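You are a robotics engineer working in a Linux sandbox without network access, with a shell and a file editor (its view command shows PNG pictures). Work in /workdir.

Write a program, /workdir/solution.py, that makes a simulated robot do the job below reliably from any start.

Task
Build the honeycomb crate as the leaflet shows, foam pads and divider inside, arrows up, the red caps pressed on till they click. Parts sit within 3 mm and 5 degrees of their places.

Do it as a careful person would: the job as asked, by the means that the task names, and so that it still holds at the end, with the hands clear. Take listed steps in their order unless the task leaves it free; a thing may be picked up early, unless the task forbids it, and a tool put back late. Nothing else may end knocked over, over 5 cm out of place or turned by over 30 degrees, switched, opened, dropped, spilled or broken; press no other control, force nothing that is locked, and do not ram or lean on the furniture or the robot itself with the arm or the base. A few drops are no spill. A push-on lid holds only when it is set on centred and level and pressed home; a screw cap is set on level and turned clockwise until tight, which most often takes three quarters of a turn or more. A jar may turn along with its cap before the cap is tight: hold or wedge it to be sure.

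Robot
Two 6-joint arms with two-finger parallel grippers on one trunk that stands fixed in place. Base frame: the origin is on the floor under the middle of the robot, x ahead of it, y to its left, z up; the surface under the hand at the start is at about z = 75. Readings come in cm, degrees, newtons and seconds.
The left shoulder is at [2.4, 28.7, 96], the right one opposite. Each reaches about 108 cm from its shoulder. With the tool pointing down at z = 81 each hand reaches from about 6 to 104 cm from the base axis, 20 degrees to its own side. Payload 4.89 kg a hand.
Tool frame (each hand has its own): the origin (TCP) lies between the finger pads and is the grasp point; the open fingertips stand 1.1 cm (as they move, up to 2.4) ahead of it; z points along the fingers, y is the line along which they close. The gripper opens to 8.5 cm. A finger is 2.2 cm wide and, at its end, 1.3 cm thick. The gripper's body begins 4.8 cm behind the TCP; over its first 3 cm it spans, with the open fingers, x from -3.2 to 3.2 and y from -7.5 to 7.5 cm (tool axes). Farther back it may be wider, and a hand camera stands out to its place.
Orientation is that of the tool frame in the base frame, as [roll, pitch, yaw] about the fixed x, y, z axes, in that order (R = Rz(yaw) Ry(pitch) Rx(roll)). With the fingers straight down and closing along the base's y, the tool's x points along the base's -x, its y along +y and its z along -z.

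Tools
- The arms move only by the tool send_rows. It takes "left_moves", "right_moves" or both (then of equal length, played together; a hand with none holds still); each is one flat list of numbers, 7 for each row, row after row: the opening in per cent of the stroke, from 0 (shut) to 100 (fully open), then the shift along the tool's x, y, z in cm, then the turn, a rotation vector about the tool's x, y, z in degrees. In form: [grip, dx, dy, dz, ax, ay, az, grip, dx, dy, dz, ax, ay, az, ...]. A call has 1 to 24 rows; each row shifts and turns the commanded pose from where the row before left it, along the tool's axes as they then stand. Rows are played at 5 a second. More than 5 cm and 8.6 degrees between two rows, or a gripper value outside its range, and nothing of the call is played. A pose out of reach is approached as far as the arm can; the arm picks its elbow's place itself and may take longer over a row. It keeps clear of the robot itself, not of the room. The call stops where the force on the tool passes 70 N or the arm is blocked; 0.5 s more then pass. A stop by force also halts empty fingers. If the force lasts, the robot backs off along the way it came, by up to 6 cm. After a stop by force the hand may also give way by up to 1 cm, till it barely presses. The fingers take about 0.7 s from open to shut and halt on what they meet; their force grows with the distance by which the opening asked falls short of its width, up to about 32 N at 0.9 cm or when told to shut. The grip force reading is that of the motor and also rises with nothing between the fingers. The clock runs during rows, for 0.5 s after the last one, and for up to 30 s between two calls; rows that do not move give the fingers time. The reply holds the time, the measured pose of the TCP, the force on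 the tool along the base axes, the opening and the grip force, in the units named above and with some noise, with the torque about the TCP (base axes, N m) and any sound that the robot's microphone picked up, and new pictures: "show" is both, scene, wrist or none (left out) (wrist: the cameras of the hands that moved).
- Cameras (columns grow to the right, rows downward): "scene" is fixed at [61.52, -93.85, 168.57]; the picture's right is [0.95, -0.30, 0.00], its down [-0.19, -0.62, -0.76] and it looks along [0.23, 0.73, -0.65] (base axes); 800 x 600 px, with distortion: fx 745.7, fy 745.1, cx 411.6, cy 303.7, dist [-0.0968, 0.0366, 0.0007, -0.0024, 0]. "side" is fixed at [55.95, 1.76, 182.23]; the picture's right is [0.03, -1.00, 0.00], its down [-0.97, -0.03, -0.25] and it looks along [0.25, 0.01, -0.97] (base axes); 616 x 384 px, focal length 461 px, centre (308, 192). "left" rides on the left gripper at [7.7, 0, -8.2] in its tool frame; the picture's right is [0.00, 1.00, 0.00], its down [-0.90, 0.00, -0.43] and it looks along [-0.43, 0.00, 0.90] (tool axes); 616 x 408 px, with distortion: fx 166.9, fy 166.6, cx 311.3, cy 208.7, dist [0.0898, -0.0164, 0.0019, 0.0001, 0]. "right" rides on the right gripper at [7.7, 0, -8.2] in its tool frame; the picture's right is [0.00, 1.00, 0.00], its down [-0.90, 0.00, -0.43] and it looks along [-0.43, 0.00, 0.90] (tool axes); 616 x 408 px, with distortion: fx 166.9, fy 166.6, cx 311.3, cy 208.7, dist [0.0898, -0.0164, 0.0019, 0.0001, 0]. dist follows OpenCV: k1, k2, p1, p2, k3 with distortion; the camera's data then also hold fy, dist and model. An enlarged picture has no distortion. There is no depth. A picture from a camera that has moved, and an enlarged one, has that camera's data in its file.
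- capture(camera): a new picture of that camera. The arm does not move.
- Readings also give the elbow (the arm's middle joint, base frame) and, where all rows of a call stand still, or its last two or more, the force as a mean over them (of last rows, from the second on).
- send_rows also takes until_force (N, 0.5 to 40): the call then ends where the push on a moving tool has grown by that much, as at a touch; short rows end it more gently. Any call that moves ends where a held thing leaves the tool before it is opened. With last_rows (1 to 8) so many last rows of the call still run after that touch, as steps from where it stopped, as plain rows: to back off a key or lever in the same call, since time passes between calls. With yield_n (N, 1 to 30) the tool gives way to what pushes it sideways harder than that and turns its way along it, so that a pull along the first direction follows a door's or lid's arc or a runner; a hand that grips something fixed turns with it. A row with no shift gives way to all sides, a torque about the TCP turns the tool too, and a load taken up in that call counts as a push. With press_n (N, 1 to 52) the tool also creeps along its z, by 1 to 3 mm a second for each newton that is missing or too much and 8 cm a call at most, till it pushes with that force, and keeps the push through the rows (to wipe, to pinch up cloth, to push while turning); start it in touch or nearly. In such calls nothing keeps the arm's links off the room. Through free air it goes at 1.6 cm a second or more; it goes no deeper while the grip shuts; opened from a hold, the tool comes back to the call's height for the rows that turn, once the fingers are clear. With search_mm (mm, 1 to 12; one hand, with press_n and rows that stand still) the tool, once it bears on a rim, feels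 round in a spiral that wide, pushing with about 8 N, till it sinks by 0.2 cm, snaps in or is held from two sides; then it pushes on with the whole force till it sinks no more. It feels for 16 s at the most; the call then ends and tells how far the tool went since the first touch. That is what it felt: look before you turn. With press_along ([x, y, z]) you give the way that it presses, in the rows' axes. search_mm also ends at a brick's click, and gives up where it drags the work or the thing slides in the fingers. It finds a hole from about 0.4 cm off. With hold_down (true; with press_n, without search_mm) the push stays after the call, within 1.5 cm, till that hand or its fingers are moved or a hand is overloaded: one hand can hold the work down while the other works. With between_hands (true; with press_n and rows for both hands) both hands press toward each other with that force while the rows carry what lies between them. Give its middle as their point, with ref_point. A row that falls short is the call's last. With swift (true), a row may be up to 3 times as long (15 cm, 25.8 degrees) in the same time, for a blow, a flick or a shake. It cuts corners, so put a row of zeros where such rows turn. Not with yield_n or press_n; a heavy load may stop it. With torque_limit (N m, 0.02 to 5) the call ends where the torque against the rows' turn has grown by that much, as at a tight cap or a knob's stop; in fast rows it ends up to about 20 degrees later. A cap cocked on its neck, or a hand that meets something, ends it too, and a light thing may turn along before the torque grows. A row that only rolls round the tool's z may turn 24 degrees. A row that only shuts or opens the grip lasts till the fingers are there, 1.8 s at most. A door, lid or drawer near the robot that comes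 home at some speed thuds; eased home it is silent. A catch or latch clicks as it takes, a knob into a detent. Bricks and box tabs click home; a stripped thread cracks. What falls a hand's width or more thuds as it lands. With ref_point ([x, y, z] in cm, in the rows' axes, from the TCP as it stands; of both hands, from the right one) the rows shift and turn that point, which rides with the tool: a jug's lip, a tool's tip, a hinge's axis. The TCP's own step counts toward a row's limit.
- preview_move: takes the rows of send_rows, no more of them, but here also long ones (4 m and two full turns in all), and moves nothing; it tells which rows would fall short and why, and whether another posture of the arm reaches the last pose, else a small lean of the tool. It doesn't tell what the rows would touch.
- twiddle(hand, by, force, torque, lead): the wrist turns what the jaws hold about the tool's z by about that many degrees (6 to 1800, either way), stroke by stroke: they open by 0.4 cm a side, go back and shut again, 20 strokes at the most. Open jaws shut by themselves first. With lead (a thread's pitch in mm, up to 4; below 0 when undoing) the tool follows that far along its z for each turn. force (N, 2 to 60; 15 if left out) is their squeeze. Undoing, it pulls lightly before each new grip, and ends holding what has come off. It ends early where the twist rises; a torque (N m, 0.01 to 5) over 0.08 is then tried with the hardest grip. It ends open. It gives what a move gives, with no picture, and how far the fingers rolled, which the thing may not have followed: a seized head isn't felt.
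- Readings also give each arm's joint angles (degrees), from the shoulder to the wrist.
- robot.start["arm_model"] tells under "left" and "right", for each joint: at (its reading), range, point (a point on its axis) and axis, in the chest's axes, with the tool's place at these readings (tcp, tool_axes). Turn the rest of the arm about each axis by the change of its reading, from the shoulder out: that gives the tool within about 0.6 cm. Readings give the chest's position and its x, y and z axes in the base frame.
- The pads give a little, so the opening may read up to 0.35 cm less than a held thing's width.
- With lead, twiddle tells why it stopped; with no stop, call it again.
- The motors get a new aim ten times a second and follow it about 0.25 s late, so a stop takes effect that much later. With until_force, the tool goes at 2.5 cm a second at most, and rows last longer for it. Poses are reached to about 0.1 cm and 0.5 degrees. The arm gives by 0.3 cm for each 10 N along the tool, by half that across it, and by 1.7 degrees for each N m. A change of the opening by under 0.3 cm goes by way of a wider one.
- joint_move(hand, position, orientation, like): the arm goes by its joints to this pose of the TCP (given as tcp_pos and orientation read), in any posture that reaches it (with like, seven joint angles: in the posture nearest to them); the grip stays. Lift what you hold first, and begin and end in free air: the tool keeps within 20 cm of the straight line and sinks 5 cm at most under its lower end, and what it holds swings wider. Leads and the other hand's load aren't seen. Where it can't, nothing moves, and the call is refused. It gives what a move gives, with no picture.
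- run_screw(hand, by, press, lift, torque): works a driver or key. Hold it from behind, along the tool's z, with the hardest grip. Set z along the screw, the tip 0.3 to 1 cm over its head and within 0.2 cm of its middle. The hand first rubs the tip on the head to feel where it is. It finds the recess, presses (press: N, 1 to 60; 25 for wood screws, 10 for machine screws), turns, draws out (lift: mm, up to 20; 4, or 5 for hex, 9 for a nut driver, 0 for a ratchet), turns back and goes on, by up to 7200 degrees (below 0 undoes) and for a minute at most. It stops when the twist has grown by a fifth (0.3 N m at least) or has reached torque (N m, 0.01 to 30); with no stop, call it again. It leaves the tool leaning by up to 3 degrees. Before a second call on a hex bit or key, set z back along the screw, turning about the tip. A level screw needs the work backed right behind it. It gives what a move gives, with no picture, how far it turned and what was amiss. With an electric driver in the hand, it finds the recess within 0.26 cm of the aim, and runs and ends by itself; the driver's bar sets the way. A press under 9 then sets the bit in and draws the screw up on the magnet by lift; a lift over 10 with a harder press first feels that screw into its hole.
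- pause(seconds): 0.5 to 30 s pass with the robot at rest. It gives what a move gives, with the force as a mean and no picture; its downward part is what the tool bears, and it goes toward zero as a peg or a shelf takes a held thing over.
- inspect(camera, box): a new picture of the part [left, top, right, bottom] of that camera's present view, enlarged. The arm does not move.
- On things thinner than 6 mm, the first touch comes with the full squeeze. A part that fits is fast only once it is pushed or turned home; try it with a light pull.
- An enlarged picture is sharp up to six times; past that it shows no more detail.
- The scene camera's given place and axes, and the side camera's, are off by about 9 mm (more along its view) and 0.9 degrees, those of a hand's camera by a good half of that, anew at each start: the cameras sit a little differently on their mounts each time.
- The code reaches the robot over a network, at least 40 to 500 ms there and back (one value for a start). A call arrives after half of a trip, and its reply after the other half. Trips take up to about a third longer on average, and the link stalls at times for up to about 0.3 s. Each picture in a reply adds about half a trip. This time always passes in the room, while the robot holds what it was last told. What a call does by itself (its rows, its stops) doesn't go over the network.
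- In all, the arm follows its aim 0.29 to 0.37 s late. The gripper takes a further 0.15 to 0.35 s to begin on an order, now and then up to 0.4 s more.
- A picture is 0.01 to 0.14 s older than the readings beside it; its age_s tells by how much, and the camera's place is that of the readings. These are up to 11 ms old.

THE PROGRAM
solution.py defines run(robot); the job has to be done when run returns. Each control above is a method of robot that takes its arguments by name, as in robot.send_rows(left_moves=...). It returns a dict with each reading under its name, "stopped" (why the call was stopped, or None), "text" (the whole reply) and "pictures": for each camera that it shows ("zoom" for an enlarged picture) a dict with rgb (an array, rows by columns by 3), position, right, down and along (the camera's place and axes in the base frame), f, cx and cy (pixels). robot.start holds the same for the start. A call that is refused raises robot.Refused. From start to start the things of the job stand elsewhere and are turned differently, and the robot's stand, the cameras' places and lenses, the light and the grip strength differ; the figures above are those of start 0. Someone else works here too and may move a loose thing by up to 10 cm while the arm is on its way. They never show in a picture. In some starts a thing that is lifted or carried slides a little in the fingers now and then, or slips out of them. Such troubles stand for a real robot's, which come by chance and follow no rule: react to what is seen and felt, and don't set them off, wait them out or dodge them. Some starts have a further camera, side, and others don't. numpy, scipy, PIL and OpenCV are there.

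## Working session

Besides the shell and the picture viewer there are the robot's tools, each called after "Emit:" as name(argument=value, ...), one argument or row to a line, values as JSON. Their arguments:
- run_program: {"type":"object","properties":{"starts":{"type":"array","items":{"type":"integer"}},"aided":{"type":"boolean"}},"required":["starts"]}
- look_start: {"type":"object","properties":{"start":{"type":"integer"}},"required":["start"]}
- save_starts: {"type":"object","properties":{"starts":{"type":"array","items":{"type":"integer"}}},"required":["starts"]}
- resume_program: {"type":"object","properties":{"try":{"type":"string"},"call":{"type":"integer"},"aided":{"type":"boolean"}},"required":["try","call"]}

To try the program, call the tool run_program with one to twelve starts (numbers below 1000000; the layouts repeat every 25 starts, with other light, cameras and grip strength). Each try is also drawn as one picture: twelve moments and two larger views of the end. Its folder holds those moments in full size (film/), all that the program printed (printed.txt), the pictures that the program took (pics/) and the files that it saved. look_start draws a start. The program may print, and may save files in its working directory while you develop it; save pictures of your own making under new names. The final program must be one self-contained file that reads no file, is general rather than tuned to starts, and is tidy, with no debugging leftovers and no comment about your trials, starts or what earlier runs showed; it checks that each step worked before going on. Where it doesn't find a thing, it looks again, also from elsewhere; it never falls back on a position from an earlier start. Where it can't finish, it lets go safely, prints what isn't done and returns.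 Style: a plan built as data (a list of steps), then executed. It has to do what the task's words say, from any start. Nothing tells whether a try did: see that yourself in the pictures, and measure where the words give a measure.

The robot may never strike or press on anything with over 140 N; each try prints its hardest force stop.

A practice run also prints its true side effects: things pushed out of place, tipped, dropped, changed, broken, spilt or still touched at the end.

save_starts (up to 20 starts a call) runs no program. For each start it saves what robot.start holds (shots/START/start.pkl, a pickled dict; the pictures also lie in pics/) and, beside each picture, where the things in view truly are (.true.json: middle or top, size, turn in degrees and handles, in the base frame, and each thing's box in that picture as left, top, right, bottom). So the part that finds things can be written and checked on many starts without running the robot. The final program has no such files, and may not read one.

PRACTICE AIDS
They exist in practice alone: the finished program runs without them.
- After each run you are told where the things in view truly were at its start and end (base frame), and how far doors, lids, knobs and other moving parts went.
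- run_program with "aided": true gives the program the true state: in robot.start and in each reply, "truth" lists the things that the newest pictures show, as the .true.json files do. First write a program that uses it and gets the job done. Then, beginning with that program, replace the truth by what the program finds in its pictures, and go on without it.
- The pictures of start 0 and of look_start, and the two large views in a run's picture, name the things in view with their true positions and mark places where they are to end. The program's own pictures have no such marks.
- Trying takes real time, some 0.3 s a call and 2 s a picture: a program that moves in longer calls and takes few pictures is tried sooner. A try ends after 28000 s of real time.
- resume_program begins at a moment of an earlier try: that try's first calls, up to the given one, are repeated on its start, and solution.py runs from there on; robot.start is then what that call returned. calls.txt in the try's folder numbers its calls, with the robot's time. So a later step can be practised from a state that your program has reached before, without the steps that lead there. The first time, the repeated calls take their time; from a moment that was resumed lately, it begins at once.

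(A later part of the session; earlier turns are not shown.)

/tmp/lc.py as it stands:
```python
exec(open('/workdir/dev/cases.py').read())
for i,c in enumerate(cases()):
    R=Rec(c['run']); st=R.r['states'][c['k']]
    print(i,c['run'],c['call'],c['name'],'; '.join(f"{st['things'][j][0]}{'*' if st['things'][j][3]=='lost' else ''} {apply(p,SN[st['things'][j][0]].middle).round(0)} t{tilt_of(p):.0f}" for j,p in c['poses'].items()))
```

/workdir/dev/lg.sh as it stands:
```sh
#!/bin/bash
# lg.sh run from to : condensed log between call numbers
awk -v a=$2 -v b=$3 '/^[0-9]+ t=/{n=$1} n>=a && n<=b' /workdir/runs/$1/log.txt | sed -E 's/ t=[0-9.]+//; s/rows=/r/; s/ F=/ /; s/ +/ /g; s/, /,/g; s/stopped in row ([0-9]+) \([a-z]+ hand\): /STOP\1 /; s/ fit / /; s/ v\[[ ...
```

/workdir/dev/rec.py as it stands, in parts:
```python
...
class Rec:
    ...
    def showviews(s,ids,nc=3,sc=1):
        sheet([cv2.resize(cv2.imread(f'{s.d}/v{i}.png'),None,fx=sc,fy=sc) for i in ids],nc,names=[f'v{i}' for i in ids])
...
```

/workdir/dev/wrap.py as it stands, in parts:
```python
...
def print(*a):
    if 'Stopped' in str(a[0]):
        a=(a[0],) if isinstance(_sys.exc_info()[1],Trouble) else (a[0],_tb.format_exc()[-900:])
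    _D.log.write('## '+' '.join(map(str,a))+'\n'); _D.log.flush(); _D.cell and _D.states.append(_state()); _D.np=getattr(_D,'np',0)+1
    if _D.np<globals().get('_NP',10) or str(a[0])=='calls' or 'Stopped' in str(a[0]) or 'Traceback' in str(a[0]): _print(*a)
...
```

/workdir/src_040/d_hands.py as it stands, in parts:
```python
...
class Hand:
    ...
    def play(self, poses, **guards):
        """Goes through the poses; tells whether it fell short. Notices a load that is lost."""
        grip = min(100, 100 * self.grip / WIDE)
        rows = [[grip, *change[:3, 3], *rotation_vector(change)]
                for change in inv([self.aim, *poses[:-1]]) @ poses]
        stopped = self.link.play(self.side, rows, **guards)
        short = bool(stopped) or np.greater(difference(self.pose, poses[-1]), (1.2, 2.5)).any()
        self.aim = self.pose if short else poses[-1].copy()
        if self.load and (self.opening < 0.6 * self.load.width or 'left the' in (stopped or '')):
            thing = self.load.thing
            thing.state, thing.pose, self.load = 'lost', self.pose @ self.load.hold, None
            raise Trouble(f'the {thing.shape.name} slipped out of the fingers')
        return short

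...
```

```bash
cd /workdir; for s in 81 82 86 87 88 89 91; do echo "--- $s"; grep -E '^## ' runs/040_start$s/log.txt | sed 's/; trying again//; s/out of the fingers//' | cut -c4-60 | tr '\n' '|'; echo; done
```

```text
--- 81
the cap is not where it was left|NUDGED (0, -0.6, 0) left|the fingers did not get hold of the long wall|  #460 right [67.74, -18.57, 103.34] [-0.1  0.   1.3]  ['|DROP short wall row 5|the short wall slipped |the cap is not where it was|calls 664 pictures 180 cpu 161 clock 1381.9 wall 1535 thr|
--- 82
DROP cap row 11|the cap slipped |DROP post row 3|the post slipped |NUDGED (0.6, 0, 0) left|DROP short wall row 3|the short wall slipped |calls 804 pictures 206 cpu 317 clock 1957.4 wall 2142 thr|
--- 86
  #250 right [84.82, -9.62, 94.73] [-0.4  0.2  0.5]  ['he|DROP post row 20|the post slipped |  #353 right [73.26, -21.63, 104.2] [ 0.5  0.1 -0.3]  ['h|DROP divider row 4|the divider slipped |  #470 right [81.13, -12.31, 106.75] [ 0.6 -0.5 -0.1]  ['|DROP long wall row 8|the long wall slipped |  #602 right [70.05, -18.87, 105.37] [ 0.4 -0.2 -0.1]  ['|DROP short wall row 10|the short wall slipped |DROP short wall row 3|the short wall slipped |DROP lid row 17|the lid slipped |calls 904 pictures 248 cpu 321 clock 2135.9 wall 2194 thr|
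--- 87
the cap slipped |  #295 right [86.2, -10.92, 94.36] [-0.4 -0.5  0. ]  ['he|DROP post row 13|the post slipped |the fingers did not get hold of the cap|calls 675 pictures 177 cpu 162 clock 1299.0 wall 1447 thr|
--- 88
the cap slipped |DROP short wall row 12|the short wall slipped |the lid is not where it was|calls 666 pictures 168 cpu 155 clock 1274.1 wall 1389 thr|
--- 89
DROP cap row 5|the cap slipped |DROP cap row 4|the cap slipped |the post is not where it was|DROP post row 23|the post slipped |  #419 right [80.82, -8.73, 106.77] [ 0.4 -0.4 -1.1]  ['h|DROP long wall row 10|the long wall slipped |the long wall is not where it was|  #591 right [70.29, -13.06, 106.63] [0.3 0.2 1. ]  ['hea|DROP short wall row 6|the short wall slipped |calls 799 pictures 211 cpu 232 clock 1787.7 wall 1804 thr|
--- 91
  #227 right [75.43, -11.05, 97.74] [-0.2 -0.1 -0.2]  ['h|DROP post row 8|the post slipped |DROP divider row 16|the divider slipped |  #455 right [70.1, -13.53, 105.62] [ 0.  -0.4 -0.3]  ['h|DROP short wall row 6|the short wall slipped |DROP lid row 18|the lid slipped |calls 855 pictures 227 cpu 342 clock 2031.8 wall 2206 thr|
```

```bash
cd /workdir; cat dev/rec.py | head -50; dev/lg.sh 040_start80 457 520 | grep -v ' [LR] r[0-9]' | cut -c1-125 | head -50
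```

```text
exec(open('/workdir/dev/t.py').read()); exec(open('/workdir/dev/fake.py').read())
SN={s.name:s for s in (BASE,POST,LID,PAD,CAP,*BOARDS)}
class Rec:
    def __init__(s,d):
        s.d='/workdir/runs/'+d; s.r=pickle.load(open(s.d+'/rec.pkl','rb')); s.c={}
        s.cams={h:Camera(e,b) for h,(e,b) in s.r['cams'].items()}
        s.base=s.r['base']
    def v(s,i):
        if i not in s.c:
            d=s.r['views'][i]; pic=dict(d['pic'],rgb=cv2.imread(f'{s.d}/v{i}.png')[:,:,::-1])
            s.c[i]=View(pic,s.cams[d['side']],d['tool'],Boxes(*d['body'])); t=d['truth'] or []
            s.c[i].truth=t['things'] if isinstance(t,dict) else t
        return s.c[i]
    def m(s,k):
        f=s.r['fits'][k]; return Matcher(SN[f['shape']],[s.v(i) for i in f['views']],[Boxes(*b) for b in f['others']]),f
    def showfit(s,ks,sc=1,nc=2):
        ims=[];names=[]
        for k in ks:
            m,f=s.m(k)
            for i in range(len(m.views)): ims.append(overlay(m,f['result'],i,sc)); names.append(f"fit{k} v{f['views'][i]}")
        sheet(ims,nc,names=names)
    def showviews(s,ids,nc=3,sc=1):
        sheet([cv2.resize(cv2.imread(f'{s.d}/v{i}.png'),None,fx=sc,fy=sc) for i in ids],nc,names=[f'v{i}' for i in ids])
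_w=open('/workdir/dev/wrap.py').read(); _SN=SN; exec(_w[_w.index('def _restore'):_w.index('_D.states=[]')])
def cell_at(R,k,n=0):
    s=R.r['states'][k]; r=Fake(n); c=Builder(r); c.fake=r; r.st.update(s['readings']); c.link.readings=dict(r.st); _restore(c,s)
    c.assigned=[t for t in c.things if t.place is not None]; return c
def states(R): return [(k,s['step'],s['call']) for k,s in enumerate(R.r['states'])]
## DROP long wall row 5
## the long wall slipped out of the fingers; trying again
 fit250 long wall [ 78.72 -11.57 95.6 -9.75 -5.75 87.06] e=0.39 c=0.41 err [ 0.55 6.79 22.97] tilt 11.3/90
 fit251 long wall [ 77.67 -22.14 75.24 -6.52 -9.61 97.12] e=0.48 c=0.79 err [-0.09 -4.23 2.61] tilt 11.6/90
 fit252 long wall [81.47 4.02 79.56 -3.29 9.07 83.29] e=0.38 c=0.46 err [ 3.98 23.64 6.96] tilt 9.6/90
 fit253 discover long wall [ 78.78 -27.02 81.09 -124.4 0.12 -89.76] e=0.98 c=0.93 err [-0.02 0.01 -0.02] tilt 124.4/125
 fit254 discover long wall [ 78.78 -27.02 81.09 -124.4 0.11 -89.76] e=0.98 c=0.93 err [-0.02 0.01 -0.02] tilt 124.4/125
 fit255 discover long wall [ 78.78 -27.02 81.09 -124.4 0.12 -89.76] e=0.98 c=0.93 err [-0.02 0.01 -0.02] tilt 124.4/125
 fit256 discover long wall [ 78.78 -27.02 81.09 -124.4 0.12 -89.76] e=0.98 c=0.93 err [-0.02 0.01 -0.02] tilt 124.4/125
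 fit257 discover long wall [ 73.34 -17.84 75.78 0. 0. 90.72] e=0.60 c=0.87 err [-3.96 0.96 3.26] tilt 0.0/90
 fit258 discover long wall [ 73.35 -18.85 75.78 0. 0. 90.73] e=0.58 c=0.89 err [-3.95 -0.05 3.26] tilt 0.0/90
 fit259 long wall [ 71.25 -27.46 78.33 -23.04 81.25 67.14] e=0.71 c=0.89 err [-6.09 -3.73 1.53] tilt 82.0/90
 fit260 long wall [ 70.46 -27.44 85.23 -29.67 90. 65.74] e=0.60 c=0.77 err [-7.31 -3.69 7.73] tilt 90.0/90
 fit261 long wall [ 71.01 -27.38 78.37 -27.29 84.53 61.25] e=0.67 c=0.91 err [-6.17 -3.63 1.29] tilt 85.1/90
 fit262 long wall [ 71.25 -27.44 78.2 -23.25 81.23 66.93] e=0.70 c=0.89 err [-6.09 -3.71 1.39] tilt 82.0/90
 fit263 long wall [ 77.47 -11.79 96.04 1.31 -0.06 92.32] e=0.51 c=0.68 err [ 0.28 7.01 23.52] tilt 1.3/90
 fit264 long wall [ 76.83 -22.95 74.84 6.11 -7.32 93.76] e=0.40 c=0.90 err [ 0.1 -4.74 2.25] tilt 9.5/90
 fit265 long wall [82.12 4.23 79.2 -7.93 5.99 88.81] e=0.46 c=0.33 err [ 4.15 23.56 6.6 ] tilt 9.9/90
 fit266 discover long wall [ 71.64 -26.21 76.43 -9.81 -3.31 90.32] e=0.77 c=0.86 err [-6.5 -7.7 3.83] tilt 10.4/90
 fit267 discover long wall [ 71.65 -26.24 76.43 -9.83 -3.27 90.57] e=0.76 c=0.87 err [-6.5 -7.73 3.83] tilt 10.4/90
 fit268 discover long wall [ 78.81 -27.04 81.05 -124.52 0.01 -89.98] e=0.98 c=0.93 err [ 0.01 -0.04 -0.07] tilt 124.5/125
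 fit269 discover long wall [ 78.81 -27.04 81.05 -124.52 0.01 -89.98] e=0.97 c=0.93 err [ 0.01 -0.04 -0.07] tilt 124.5/125
 fit270 discover long wall [ 69.63 -24.53 75.78 0. 0. 89.26] e=0.79 c=0.80 err [-7.67 -5.73 3.26] tilt 0.0/90
 fit271 discover long wall [ 69.66 -24.51 75.78 0. 0. 88.42] e=0.76 c=0.80 err [-7.64 -5.71 3.26] tilt 0.0/90
 fit272 long wall [ 71.89 -25.53 76.49 -12.62 0.89 89.36] e=0.65 c=0.79 err [-6.5 -6.65 3.84] tilt 12.6/90
 fit273 long wall [ 71.74 -24.56 76.98 0. -0. 90.49] e=0.60 c=0.76 err [-5.56 -5.76 4.46] tilt 0.0/90
 fit274 long wall [ 71.46 -25.42 76.43 -9.81 -3.31 87.32] e=0.64 c=0.74 err [-6.7 -6.87 3.83] tilt 10.4/90
 fit275 long wall [ 71.92 -23.44 76.46 -12.62 0.85 89.19] e=0.70 c=0.82 err [-6.47 -4.55 3.81] tilt 12.6/90
 fit276 short wall [ 66.36 -24.48 75.73 0.51 -0.28 90.11] e=0.94 c=0.94 err [ 0.01 -0. -0.1 ] tilt 0.6/0
 fit277 long wall [ 79.44 -11.19 96.35 -4.27 -3.98 85.25] e=0.36 c=0.30 err [ 1.74 7.3 23.79] tilt 5.8/90
 fit278 long wall [ 77.12 -23.16 74.73 3.16 -5.37 93.32] e=0.35 c=0.85 err [ 0.12 -4.81 2.17] tilt 6.2/90
 fit279 long wall [81.85 3.99 79.37 -5.82 -4.05 86.45] e=0.28 c=0.43 err [ 4.02 22.47 6.81] tilt 7.1/90
 fit280 discover long wall [ 78.8 -27.01 81.08 -124.64 -0.01 -89.83] e=0.98 c=0.95 err [-0.01 -0. -0.05] tilt 124.6/125
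 fit281 discover long wall [ 78.8 -27.01 81.08 -124.64 -0.01 -89.83] e=0.98 c=0.95 err [-0.01 -0. -0.05] tilt 124.6/125
 fit282 discover long wall [ 78.8 -27.01 81.08 -124.64 -0.01 -89.83] e=0.98 c=0.95 err [-0.01 -0. -0.05] tilt 124.6/125
 fit283 discover long wall [ 78.8 -27.01 81.08 -124.64 -0.01 -89.83] e=0.98 c=0.95 err [-0.01 -0. -0.05] tilt 124.6/125
 fit284 discover long wall [ 78.37 -21.9 75.78 0. 0. 89.76] e=0.45 c=0.92 err [ 1.07 -3.1 3.26] tilt 0.0/90
 fit285 long wall [ 77.36 -10.98 95.24 2.2 -7.11 86.53] e=0.31 c=0.40 err [ 0.22 7.2 22.67] tilt 7.4/90
 fit286 long wall [ 77.67 -23.12 74.85 -6.58 -4.16 94.76] e=0.48 c=0.87 err [-0.17 -4.73 2.28] tilt 7.8/90
 fit287 long wall [81.51 5.21 80.54 -5.27 -0.76 88. ] e=0.48 c=0.80 err [ 3.75 23.96 7.99] tilt 5.3/90
 fit288 discover long wall [ 78.81 -26.99 81.07 -124.62 -0.09 -89.99] e=0.98 c=0.97 err [ 0. 0. -0.06] tilt 124.6/125
 fit289 discover long wall [ 78.81 -26.99 81.07 -124.62 -0.09 -89.99] e=0.98 c=0.97 err [ 0. 0. -0.06] tilt 124.6/125
 fit290 discover long wall [ 78.81 -26.99 81.07 -124.63 -0.11 -90. ] e=0.98 c=0.97 err [ 0.01 0. -0.06] tilt 124.6/125
 fit291 discover long wall [ 78.81 -26.99 81.07 -124.63 -0.1 -90. ] e=0.98 c=0.97 err [ 0.01 0. -0.06] tilt 124.6/125
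 fit292 discover long wall [ 69.6 -18.97 75.78 0. 0. 90.73] e=0.71 c=0.74 err [-7.7 -0.17 3.26] tilt 0.0/90
 fit293 discover long wall [ 69.64 -19.09 75.78 0. 0. 90.17] e=0.66 c=0.73 err [-7.66 -0.29 3.26] tilt 0.0/90
 fit294 long wall [ 72.13 -23.93 76.36 -13.05 14.03 86.87] e=0.63 c=0.81 err [-6.23 -3.9 3.57] tilt 19.1/90
 fit295 long wall [ 71.84 -22.38 75.78 0. -0. 90.51] e=0.64 c=0.83 err [-5.46 -3.58 3.26] tilt 0.0/90
 fit296 long wall [ 71.96 -22.93 76.57 -15.38 12.61 85.06] e=0.54 c=0.83 err [-6.57 -2.97 3.75] tilt 19.8/90
 fit297 long wall [ 71.85 -22.44 75.78 0. -0. 90.5 ] e=0.64 c=0.81 err [-5.45 -3.64 3.26] tilt 0.0/90
```

```bash
cd /workdir; cat src/c_vision.py
```

```text
# ---------------------------------------------------------------- pictures

DIRECTIONS = 8              # edges are sorted by so many directions
COARSE = 4                  # pixels to a cell of the map of what is in the way


@dataclass
class Camera:
    """A hand camera: how it sits on its mount, and the colour that it gives to grey."""
    error: np.ndarray = field(default_factory=lambda: np.zeros(6))
    balance: np.ndarray = field(default_factory=lambda: np.ones(3, np.float32))

    def adapt(self, rgb):
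        pixels = rgb.reshape(-1, 3).astype(np.float32)
        high, low = pixels.max(1), pixels.min(1)
        grey = np.median(pixels[(high > 50) & (high < 235) & (low > 0.68 * high)], axis=0)
        self.balance = grey.mean() / grey


class View:
    """An undistorted picture, with the pose of the hand that took it."""

    def __init__(self, picture, camera, tool, body):
        self.camera, self.tool, self.body = camera, tool, body
        self.rgb = picture['rgb'].astype(np.float32) * camera.balance / 255
        self.focal, self.centre = float(picture['f']), (float(picture['cx']), float(picture['cy']))
        self.size = self.rgb.shape[1::-1]
        self.colours, self.distances = {}, {}

    @property
    def pose(self):
        return self.tool @ CAMERA @ twist(self.camera.error)

    def project(self, points, pose=None):
        local = apply(inv(self.pose if pose is None else pose), points)
        return local[:, :2] / np.maximum(local[:, 2:], 0.1) * self.focal + self.centre

    @cached_property
    def tones(self):
        return cv2.GaussianBlur(self.rgb, (0, 0), 0.8)

    @cached_property
    def slopes(self):
        eased = np.sqrt(self.tones + 0.01)
        return [cv2.Sobel(eased, cv2.CV_32F, *order) / 8 for order in ((1, 0), (0, 1))]

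    @cached_property
    def faint(self):
        """The weakest slope that counts as an edge rather than as grain."""
        return max(0.004, 3.5 * float(np.percentile(np.hypot(*self.slopes).mean(2), 30)))

    def colour(self, name):
        if name not in self.colours:
            smooth = cv2.GaussianBlur(self.rgb, (0, 0), 1.0)
            hue, strength, value = cv2.split(cv2.cvtColor(smooth, cv2.COLOR_RGB2HSV))
            self.colours[name] = {
                'card': (hue > 13) & (hue < 56) & (strength > 0.3),
                'red': ((hue < 13) | (hue > 335)) & (strength > 0.4) & (value > 0.08),
                'blue': (hue > 195) & (hue < 270) & (strength > 0.22),
                'pale': (strength < 0.55) & (value > 0.12)}[name]
        return self.colours[name]

    def bordering(self, colour):
        return cv2.dilate(self.colour(colour).astype(np.uint8), np.ones((7, 7))) > 0

    def edge_distances(self, colour):
        """For each direction, how far each pixel is from an edge that borders on the colour."""
        if colour not in self.distances:
            dx, dy = self.slopes
            channel = (dx ** 2 + dy ** 2).argmax(2)[..., None]
            dx, dy = (np.take_along_axis(d, channel, 2)[..., 0] for d in (dx, dy))
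            scale = 100 / self.faint
            edges = cv2.Canny((dx * scale).astype(np.int16), (dy * scale).astype(np.int16),
                              100, 180, L2gradient=True) > 0
            edges &= self.bordering(colour)
            direction = np.arctan2(dx, -dy) * DIRECTIONS / math.pi
            maps = []
            for index in range(DIRECTIONS):
                off = np.abs((direction - index + DIRECTIONS / 2) % DIRECTIONS - DIRECTIONS / 2)
                maps.append(cv2.distanceTransform((~(edges & (off < 1))).astype(np.uint8),
                                                  cv2.DIST_L2, 5))
            self.distances[colour] = np.array(maps).clip(max=1000)
        return self.distances[colour]

    def segments(self, colour):
        """Rays to both ends of the longest straight edges that border on the colour."""
        found = [cv2.createLineSegmentDetector().detect(np.uint8(255 * channel.clip(0, 1)))[0]
                 for channel in cv2.split(self.rgb)[::2]]
        found = [np.zeros((0, 1, 4))] + [lines for lines in found if lines is not None]
        ends = np.concatenate(found).reshape(-1, 2, 2)
        column, row = ends.mean(1).astype(int).clip(0, np.subtract(self.size, 1)).T
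        ends = ends[self.bordering(colour)[row, column]]
        ends = ends[np.argsort(-np.linalg.norm(ends[:, 0] - ends[:, 1], axis=1))[:150]]
        rays = np.dstack([(ends - self.centre) / self.focal, np.ones((len(ends), 2))])
        return rays @ self.pose[:3, :3].T

    def cross(self, other, colour):
        """The ends in space of this view's straight edges, were they any of the other view's."""
        rays, (first, second) = self.segments(colour), other.segments(colour).swapaxes(0, 1)
        normals, baseline = unit(np.cross(first, second)), (other.pose - self.pose)[:3, 3]
        rates = np.einsum('nk,mek->nme', normals, rays) + 1e-9
        depths = (normals @ baseline)[:, None, None] / rates
        ends = depths[..., None] * rays
        middles = ends.mean(2) - baseline
        within = (np.cross(first[:, None], middles) * np.cross(middles, second[:, None])).sum(2) > 0
        return ends[within & (depths > 0).all(2)] + self.pose[:3, 3]

    def free_depth(self, others):
        """How far the camera sees, pixel by pixel, before the robot or the other boxes."""
        columns, rows = (math.ceil(length / COARSE) for length in self.size)
        pixels = (np.mgrid[:rows, :columns].reshape(2, -1).T[:, ::-1] + 0.5) * COARSE
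        rays = np.c_[(pixels - self.centre) / self.focal, np.ones(len(pixels))]
        boxes = Boxes.join([self.body, *others]).at(inv(self.pose))
        depth = boxes.first_hits(np.zeros(3), rays).clip(max=1e4).reshape(rows, columns)
        depth = cv2.erode(depth.astype(np.float32), np.ones((3, 3)))
        depth = depth.repeat(COARSE, 0).repeat(COARSE, 1)[:self.size[1], :self.size[0]]
        return np.pad(depth[4:-4, 4:-4], 4, constant_values=-1)

    def nearest_edges(self, pixels, normals, reach):
        """The offset along each normal of the likeliest edge within reach, or nan."""
        steps = np.arange(-reach - 2, reach + 2.1, 0.5)
        profile = 0
        for aside in (-2, -1, 0, 1, 2):
            start = pixels + aside * normals[:, ::-1] * (1, -1)
            spots = (start[:, None] + normals[:, None] * steps[:, None]).astype(np.float32)
            profile = profile + cv2.remap(self.tones, spots, None, cv2.INTER_LINEAR,
                                          borderMode=cv2.BORDER_REPLICATE) / 5
        slope = gaussian_filter1d(profile, 1.0, axis=1, order=1) ** 2
        slope = np.sqrt((slope / (profile.mean(1, keepdims=True) + 0.01)).mean(2))
        before, here, after = slope[:, :-2], slope[:, 1:-1], slope[:, 2:]
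        peak = (here >= before) & (here > after) & (here > 0.6 * self.faint)
        peak &= np.abs(steps[1:-1]) <= reach
        merit = peak * np.sqrt(here) * np.exp(-(steps[1:-1] / reach) ** 2)
        best = np.arange(len(pixels)), merit.argmax(1)
        bend = np.minimum(before[best] - 2 * here[best] + after[best], -1e-9)
        offset = steps[1:-1][best[1]] + 0.25 * (before[best] - after[best]) / bend
        return np.where(peak[best], offset, np.nan)


# ---------------------------------------------------------------- fitting shapes to pictures

@dataclass
class Fit:
    shape: Shape
    pose: np.ndarray
    count: int              # points on edges that are in view
    edges: float            # share of these that the pictures show
    colour: float           # share of the surface in view that has the right colour

    def merit(self):
        return self.count * (self.edges - 0.55 + 0.3 * (self.colour - 0.7))

    def beats(self, other, margin):
        return self.merit() - other.merit() > margin * (self.count + other.count) / 2

    @property
    def good(self):
        return self.edges > 0.55 and self.colour > 0.45

    @property
    def likely(self):
        return self.good and self.edges > self.shape.proof[0] - 0.14

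    @property
    def sure(self):
        return self.edges > self.shape.proof[0] and self.colour > self.shape.proof[1]


class Matcher:
    """Compares poses of one shape with some views, in which the other boxes may hide it."""

    def __init__(self, shape, views, others=()):
        self.shape, self.views = shape, views
        self.depths = [view.free_depth(others) for view in views]

    @staticmethod
    def turned(local, vectors):
        rows = local[:, :3, :3].swapaxes(0, 1).reshape(-1, 3)
        return (rows @ vectors.T.astype(np.float32)).reshape(3, len(local), len(vectors))

    def sight(self, view, free, local, points):
        """Pixel numbers, rays and visibility of the points, for each pose in the camera's frame."""
        x, y, z = self.turned(local, points) + local[:, :3, 3].T[..., None]
        depth = np.maximum(z, 1)
        x, y = x / depth, y / depth
        u, v = ((slope * view.focal + (centre + 0.5)).clip(0, size - 1).astype(np.int32)
                for slope, centre, size in zip((x, y), view.centre, view.size))
        pixel = v * view.size[0] + u
        return pixel, (x, y, depth), (z > 1) & (depth < free.take(pixel) + 0.5)

    @staticmethod
    def facing(local, points, normals, margin=0.0):
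        eyes = -np.einsum('nji,nj->ni', local[:, :3, :3], local[:, :3, 3])
        return eyes @ normals.T.astype(np.float32) > np.float32((points * normals).sum(1) + margin)

    def contours(self, local, some):
        shape = self.shape
        margin = 0.2 * np.linalg.norm(local[:, :3, 3], axis=1)[:, None] * shape.drawn[some]
        left = self.facing(local, shape.points[some], shape.left[some], margin)
        right = self.facing(local, shape.points[some], shape.right[some], margin)
        return (left ^ right) | (left & right & shape.sharp[some])

    def colour_share(self, poses):
        shape, right, count = self.shape, 0.0, 2.0
        for view, free in zip(self.views, self.depths):
            local = (inv(view.pose) @ poses).astype(np.float32)
            for colour, points, normals in shape.coats:
                pixel, _, seen = self.sight(view, free, local, points)
                seen &= self.facing(local, points, normals)
                right = right + (seen & view.colour(colour).take(pixel)).sum(1)
                count = count + seen.sum(1)
            if shape.halo is not None:
                blue = view.tones[..., 2]
                own = (seen * blue.take(pixel)).sum(1) / (seen.sum(1) + 1e-6)
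                pixel, _, seen = self.sight(view, free, local, shape.halo)
                seen &= own[:, None] > 0
                right = right + (seen & (blue.take(pixel) < 0.85 * own[:, None])).sum(1)
                count = count + seen.sum(1)
        return right / count

    def contrast(self, pose):
        """How much darker the shape's marks are, at this pose, than the points beside them."""
        dark, light, normals = self.shape.marks
        ratios = []
        for view, free in zip(self.views, self.depths):
            local = (inv(view.pose) @ pose)[None].astype(np.float32)
            (a, _, seen), (b, _, also) = (self.sight(view, free, local, at) for at in (dark, light))
            seen &= also & self.facing(local, dark, normals, 0.25 * np.linalg.norm(local[0, :3, 3]))
            red = view.tones[..., 0] + 0.02
            ratios += list(np.log(red.take(b[seen]) / red.take(a[seen])))
        return sum(ratios) / (len(ratios) + 2)

    def right_way(self, fit, doubt=0.0):
        """The fit, turned over if the marks speak for that; in doubt a part stands upright."""
        if self.shape.marks is None:
            return fit
        other = self.shape.tipped(fit.pose, 180)
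        evidence = self.contrast(other) - self.contrast(fit.pose) - 0.2 * fit.pose[2, 2]
        return self.judge(other) if evidence > doubt else fit

    def edge_share(self, poses, tolerance, some):
        shape, near, count = self.shape, 0.0, 1e-6
        for view, free in zip(self.views, self.depths):
            local = (inv(view.pose) @ poses).astype(np.float32)
            pixel, (x, y, z), seen = self.sight(view, free, local, shape.points[some])
            contour = self.contours(local, some)
            seen &= contour
            dx, dy, dz = self.turned(local, shape.along[some])
            direction = np.rint(np.arctan2(dy - y * dz, dx - x * dz) * (DIRECTIONS / math.pi))
            layer = direction.astype(np.int32) & (DIRECTIONS - 1)
            off = view.edge_distances(shape.colour).take(layer * free.size + pixel)
            near = near + (seen / (1 + (off / (1 + float(tolerance) * view.focal / z)) ** 2)).sum(1)
            count = count + 0.15 * contour.sum(1) + 0.85 * seen.sum(1)
        return near / count

    def rate(self, poses, tolerance, some=slice(400)):
        batches = np.array_split(poses, 1 + len(poses) // 300)
        return np.concatenate([self.edge_share(batch, tolerance, some)
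                               + 0.5 * self.colour_share(batch) for batch in batches])

    def search(self, pose, pivot, spread, tries=1500):
        """The best rated pose within the spread of shifts and turns about the pivot frame."""
        spread = np.asarray(spread, float)
        grain = np.r_[1, 1, 1, np.full(3, 57 / self.shape.radius)] * (spread > 0)
        free = spread > 0
        first = np.clip((np.prod(spread[free] / grain[free]) / tries) ** (1 / free.sum()), 0.08, 1)

        def poses(steps):
            return pivot @ twist(steps) @ inv(pivot) @ pose

        flock = RANDOM.uniform(-1, 1, (tries, 6)) * spread
        flock[:tries // 5] *= RANDOM.uniform(0, 0.3, (tries // 5, 1))
        for tolerance in np.geomspace(first, 0.03, 7):
            order = np.argsort(-self.rate(poses(flock), tolerance))
            flock = flock[order[:40]]
            a, b, c = (flock[RANDOM.integers(len(flock), size=240)] for _ in range(3))
            jitter = RANDOM.normal(size=a.shape) * RANDOM.uniform(0, 1, (240, 1)) * tolerance
            young = a + RANDOM.uniform(0, 0.7, (240, 1)) * (b - c) + jitter * grain
            flock = np.r_[flock, young.clip(-spread, spread)]
        return poses(flock[0])

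    def matches(self, view, free, pose, reach):
        """The shape's points in view, the edges found for them and the normals of these."""
        shape = self.shape
        local = (inv(view.pose) @ pose)[None].astype(np.float32)
        seen = self.sight(view, free, local, shape.points)[2][0] & self.contours(local, ...)[0]
        seen[seen] = ~shape.hides(inv(local[0])[:3, 3], shape.points[seen])
        points = shape.points[seen]
        pixels = view.project(apply(pose, points))
        along = view.project(apply(pose, points + 0.05 * shape.along[seen])) - pixels
        normals = unit(along)[:, ::-1] * (1, -1)
        offsets = view.nearest_edges(pixels, normals, reach) if len(points) else np.zeros(0)
        found = np.isfinite(offsets)
        edges = pixels + normals * offsets[:, None]
        return points[found], edges[found], normals[found], len(points)

    def all_matches(self, pose, reach):
        return [self.matches(view, free, pose, reach)
                for view, free in zip(self.views, self.depths)]

    def misfit(self, matches, pose, cameras=None):
        cameras = cameras or [view.pose for view in self.views]
        return np.concatenate([((view.project(apply(pose, points), camera) - edges) * normals
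                                ).sum(1) for view, camera, (points, edges, normals, _)
                               in zip(self.views, cameras, matches)])

    def polish(self, pose, pivot, spread):
        """Moves the pose onto the nearest edges, to a fraction of a pixel."""
        spread = np.asarray(spread, float)
        basis = np.diag(spread)[spread > 0]

        def moved(amounts):
            return pivot @ twist(amounts @ basis) @ inv(pivot) @ pose

        amounts = np.zeros(len(basis))
        for reach in (4, 3, 2):
            matches = self.all_matches(moved(amounts), reach)
            amounts = least_squares(lambda a: np.r_[self.misfit(matches, moved(a)), a], amounts,
                                    loss='cauchy', f_scale=reach / 3, max_nfev=8).x
        return self.judge(moved(amounts))

    def judge(self, pose):
        matches = self.all_matches(pose, 2)
        close = np.abs(self.misfit(matches, pose)) < 1.6
        count = 4 + sum(match[3] for match in matches)
        return Fit(self.shape, pose, count, close.sum() / count,
                   float(self.colour_share(pose[None])[0]))

    def fit(self, pose, spread, pivot=None, tries=1500):
        """The pose near the given one that the views show; by default it turns on the spot."""
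        if pivot is None:
            pivot = shift(*apply(pose, self.shape.middle))
        return self.polish(self.search(pose, pivot, spread, tries), pivot, spread)

    def shortlist(self, seeds, tolerance, count):
        """The most promising of many poses, the best first."""
        share = np.concatenate([self.colour_share(batch)
                                for batch in np.array_split(seeds, 1 + len(seeds) // 1000)])
        seeds = seeds[np.argsort(-share)[:min(30000, (share > 0.45).sum())]]
        return seeds[np.argsort(-self.rate(seeds, tolerance, slice(120)))[:count]]

    def breed(self, seeds, possible):
        """Lets each of many rough poses climb toward a better one; the best possible come first."""
        grain = np.r_[1, 1, 1, np.full(3, 57 / self.shape.radius)]
        middle = shift(*self.shape.middle)
        for tolerance in (0.7, 0.55, 0.4, 0.3, 0.22, 0.16):
            seeds = seeds[possible(seeds)][:3000] if len(seeds) else seeds
            if not len(seeds):
                break
            steps = RANDOM.normal(size=(len(seeds), 12, 6)) * grain * tolerance
            steps[:, 0] = 0
            young = seeds[:, None] @ middle @ twist(steps) @ inv(middle)
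            rates = self.rate(young.reshape(-1, 4, 4), tolerance, slice(160)).reshape(-1, 12)
            order = np.argsort(-rates.max(1))[:max(100, len(seeds) // 2)]
            seeds = young[order, rates.argmax(1)[order]]
        fits = [self.polish(seed, seed @ middle, grain / 3) for seed in seeds]
        return np.array([fit.pose for fit in sorted(fits, key=Fit.merit, reverse=True)])

    def discover(self, seeds, spread, count):
        """Fits from the first seeds that lie well apart and from look-alikes, the best first."""
        fits = []
        while len(seeds) and len(fits) < count:
            fits.append(self.fit(seeds[0], spread, tries=500))
            apart = self.shape.distances(seeds, seeds[0]) > max(spread[:2])
            seeds = seeds[apart & (self.shape.distances(seeds, fits[-1].pose) > 1.2)]
        best = max(fits, key=Fit.merit, default=None)
        if best and best.good:
            fits += self.look_alikes(best.pose)
        return sorted(map(self.right_way, fits), key=Fit.merit, reverse=True)

    def look_alikes(self, pose):
        """Fits of the poses that share most of their edges with the given one."""
        shape = self.shape
        if shape is POST:
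            return [self.fit(other, (0.4, 0.4, 0, 0, 0, 6), pose, 300)
                    for other in pose @ spun(4)[1:]]
        return [self.fit(pose, (5, 0.2, 0, 0, 0, 2), pose, 500)] if shape in (PAD, *BOARDS) else []


def calibrate(camera, views, base):
    """Finds how the camera sits on its hand from views of the base; returns the base's fit."""
    camera.error = np.zeros(6)
    matchers = [Matcher(BASE, [view]) for view in views]
    fits = [matcher.fit(base, (2.5, 2.5, 2.5, 0, 0, 3), tries=3000) for matcher in matchers]
    fits = [matcher.polish(fit.pose, base, (1, 1, 1, 1, 1, 1))
            for matcher, fit in zip(matchers, fits)]
    matches = [matcher.all_matches(fit.pose, 2)[0] for matcher, fit in zip(matchers, fits)]
    together = Matcher(BASE, views)

    def placed(values):
        return base @ twist([*values[6:9], 0, 0, values[9]])

    def misfit(values):
        cameras = [view.tool @ CAMERA @ twist(values[:6]) for view in views]
        return np.r_[together.misfit(matches, placed(values), cameras), 0.2 * values[:6]]

    values = np.zeros(10)
    for reach in (6, 3, 2, 2):
        values = least_squares(misfit, values, loss='cauchy', f_scale=reach / 2).x
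        camera.error = values[:6]
        together = Matcher(BASE, views)
        matches = together.all_matches(placed(values), max(2, reach / 2))
    return together.judge(placed(values))
```

```bash
cd /workdir; python3 - <<'E'
exec(open('/workdir/dev/rec.py').read())
R=Rec('040_start80'); f=R.r['fits'][253]; print(f['views']); R.showviews(f['views'],2,1)
E
dev/lg.sh 040_start80 421 457 | grep -v ' [LR] r[0-9]' | cut -c1-125 | tail -12
```

```text
[141, 142, 143, 144]
 fit240 pad [71.46 4.08 80.33 -0.31 0.07 90.35] e=0.94 c=0.97 err [-0.04 -0.02 0.01] tilt 0.3/0
 fit241 pad [71.46 4.08 80.28 0. 0. 90.37] e=0.95 c=0.97 err [-0.04 -0.02 -0.04] tilt 0.0/0
 fit242 post [ 67.98 14.62 80.35 0.11 0.28 -89.27] e=0.85 c=0.79 err [0.03 0.05 0.09] tilt 0.3/0
 fit243 post [ 82.42 14.73 80.28 -0.53 0.3 179.23] e=0.77 c=0.83 err [0.03 0.03 0.03] tilt 0.6/0
 fit244 post [67.96 -6.38 80.36 0.07 0.21 0.81] e=0.88 c=0.56 err [ 0.02 -0.03 0.11] tilt 0.2/0
 fit245 post [82.48 -6.44 80.27 -0.3 0.2 85.66] e=0.86 c=0.72 err [ 0.05 -0.03 0.01] tilt 0.4/0
 fit246 divider [75.18 4.12 80.35 0.79 0.08 90.19] e=0.94 c=0.83 err [0.04 0.02 0.1 ] tilt 0.8/0
 fit247 divider [75.29 4.17 80.28 0. 0. 90.18] e=0.91 c=0.74 err [0.09 0.07 0.03] tilt 0.0/0
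 fit248 long wall [ 75.96 -24.93 75.6 -9.51 -0.94 90.12] e=0.91 c=0.82 err [-0.17 -0.52 -0.29] tilt 9.6/13
 fit249 long wall [ 75.98 -23.81 75.63 -9.51 -0.96 90.03] e=0.92 c=0.78 err [-0.14 0.61 -0.27] tilt 9.6/13
## DROP long wall row 5
## the long wall slipped out of the fingers; trying again
```

View /tmp/m2.png

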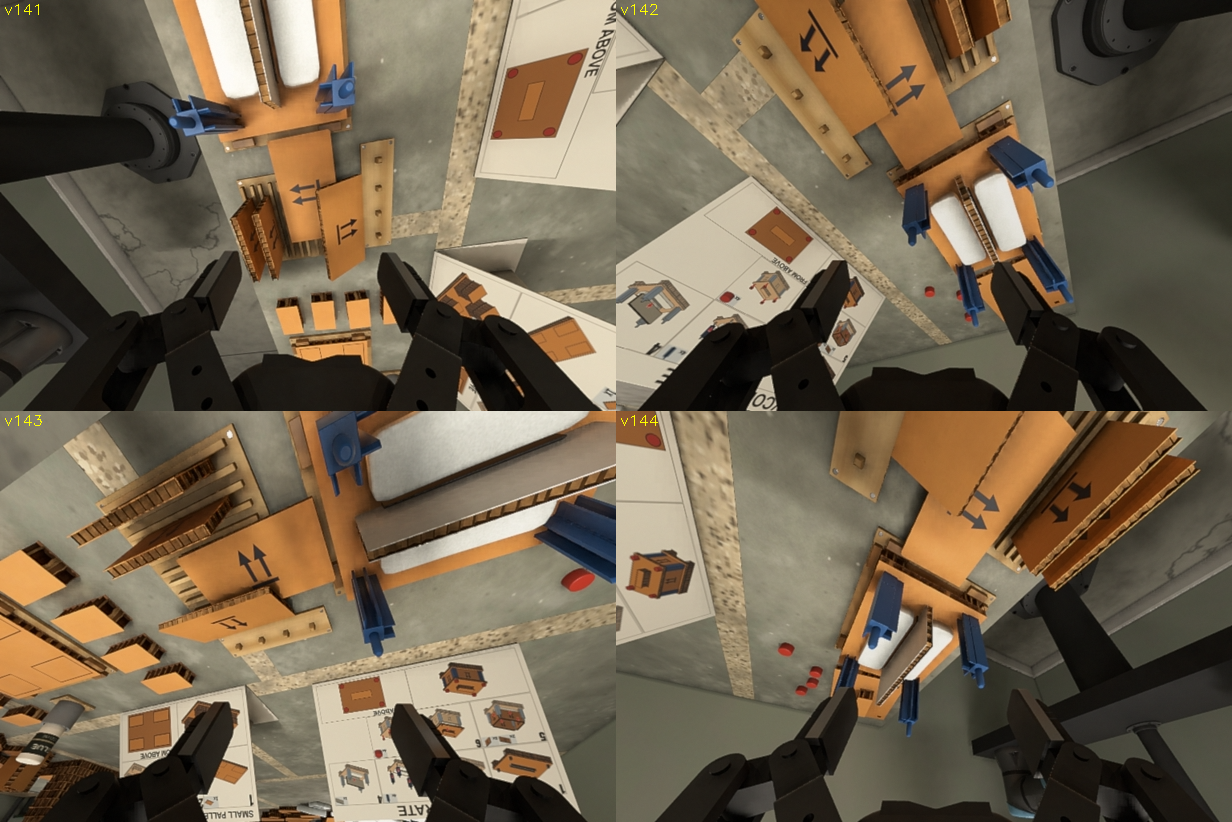

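```bash
cd /workdir; cat dev/tr.py; (python3 dev/cases.py 040_start80 040_start81 040_start82 040_start83 040_start85 040_start86 040_start87 040_start88 040_start89 040_start90 040_start91 > /tmp/c.txt 2>&1); python3 /tmp/lc.py | tail -n +68 | cut -c1-170
```

```text
# offline: audit + trace on the drop cases
exec(open('/workdir/dev/cases.py').read())
for i,c in enumerate(cases()):
    if sys.argv[1:] and str(i) not in sys.argv[1:]: continue
    R,cell,t=case_cell(c,False); j=cell.things.index(t); views=[R.v(k) for k in c['views']]
    if j not in c['poses']: continue
    last=t.middle; last[2]=cell.floor_under(last+40*UP)+2; t0=time.time()
    old=[u.pose for u in cell.things]; cell.audit(views); f=cell.trace(t,views,last); m=Matcher(t.shape,views,cell.solids())
    if f: t.pose,t.state=f.pose,'loose'
    cell.audit(views)
    ch=[f"{u.shape.name}:{tilt_of(u.pose):.0f}"+('' if k in c['poses'] else '!') for k,(u,p) in enumerate(zip(cell.things,old)) if u.pose is not p and u is not t]
    T=c['poses'][j]; tj=m.judge(T)
    d=f and min(t.shape.distances(f.pose[None],p)[0] for p in (T,t.shape.tipped(T,180)))
    print(i,c['name'],'moved',[k for k in c['poses'] if k!=j],ch,'| true e %.2f c %.2f n %d'%(tj.edges,tj.colour,tj.count),'| got',f and '%.2f %.2f n %d d=%.1f %s'%(f.edges,f.colour,f.count,d,'likely'*int(f.likely)),round(time.time()-t0),flush=True)
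67 040_start80 238 cap cap* [91. 11. 76.] t2
68 040_start80 421 long wall long wall [ 75. -24.  81.] t9; long wall* [ 79. -18.  82.] t44
69 040_start80 457 long wall long wall* [ 77. -19.  77.] t90
70 040_start80 778 short wall short wall* [ 69. -12.  80.] t52
71 040_start80 884 lid lid* [72. 28. 80.] t13
72 040_start81 462 short wall short wall* [ 66. -23.  81.] t0
73 040_start82 129 cap cap* [88. 29. 76.] t2
74 040_start82 264 post post* [ 96. -23.  77.] t97
75 040_start82 501 short wall short wall* [ 71. -22.  77.] t89
76 040_start83 347 long wall long wall* [68.  4. 85.] t0
77 040_start83 417 short wall short wall* [ 63. -18.  76.] t110
78 040_start85 233 post long wall [ 79. -25.  81.] t11; post* [ 88. -18.  77.] t82
79 040_start85 467 divider long wall [ 80. -24.  81.] t1; long wall [ 77. -25.  81.] t14; divider* [ 74. -24.  80.] t12
80 040_start85 794 short wall short wall* [ 47. -26.  -0.] t81
81 040_start86 252 post post* [104.   0.  76.] t90
82 040_start86 355 divider short wall [ 69. -24.  81.] t13; divider* [ 72. -25.  80.] t13
83 040_start86 472 long wall long wall* [ 78. -26.  82.] t1
84 040_start86 604 short wall short wall* [ 75. -20.  77.] t90
85 040_start86 643 short wall short wall* [ 66. -26.  81.] t0
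86 040_start86 772 lid lid* [75.  7. 94.] t8
87 040_start87 153 cap cap* [90.  0. 76.] t2
88 040_start87 297 post post* [93. -7. 77.] t90
89 040_start88 178 cap cap* [96.  2. 76.] t1
90 040_start88 429 short wall short wall* [ 76. -10.  81.] t71
91 040_start89 134 cap cap* [91. 18. 76.] t2
92 040_start89 205 cap cap* [96.  6. 76.] t0
93 040_start89 307 post post* [82. 14. 87.] t0
94 040_start89 421 long wall short wall [ 69. -24.  81.] t11; long wall* [ 74. -21.  79.] t66
95 040_start89 593 short wall short wall [ 65. -25.  81.] t12; short wall* [ 68. -15.  81.] t31
96 040_start90 72 pad pad* [88. 25. 76.] t2
97 040_start90 300 divider divider* [ 73. -26.  80.] t1
98 040_start90 397 long wall short wall [ 69. -24.  81.] t11; long wall* [ 73. -24.  80.] t51
99 040_start90 639 short wall short wall* [ 73. -24.  80.] t51
100 040_start90 1186 cap cap* [75. 13. 93.] t179
101 040_start91 229 post post* [93. -6. 76.] t90
102 040_start91 321 divider divider* [75.  0. 85.] t1
103 040_start91 457 short wall short wall* [ 75. -18.  78.] t90
104 040_start91 724 lid lid* [75.  8. 94.] t8
```

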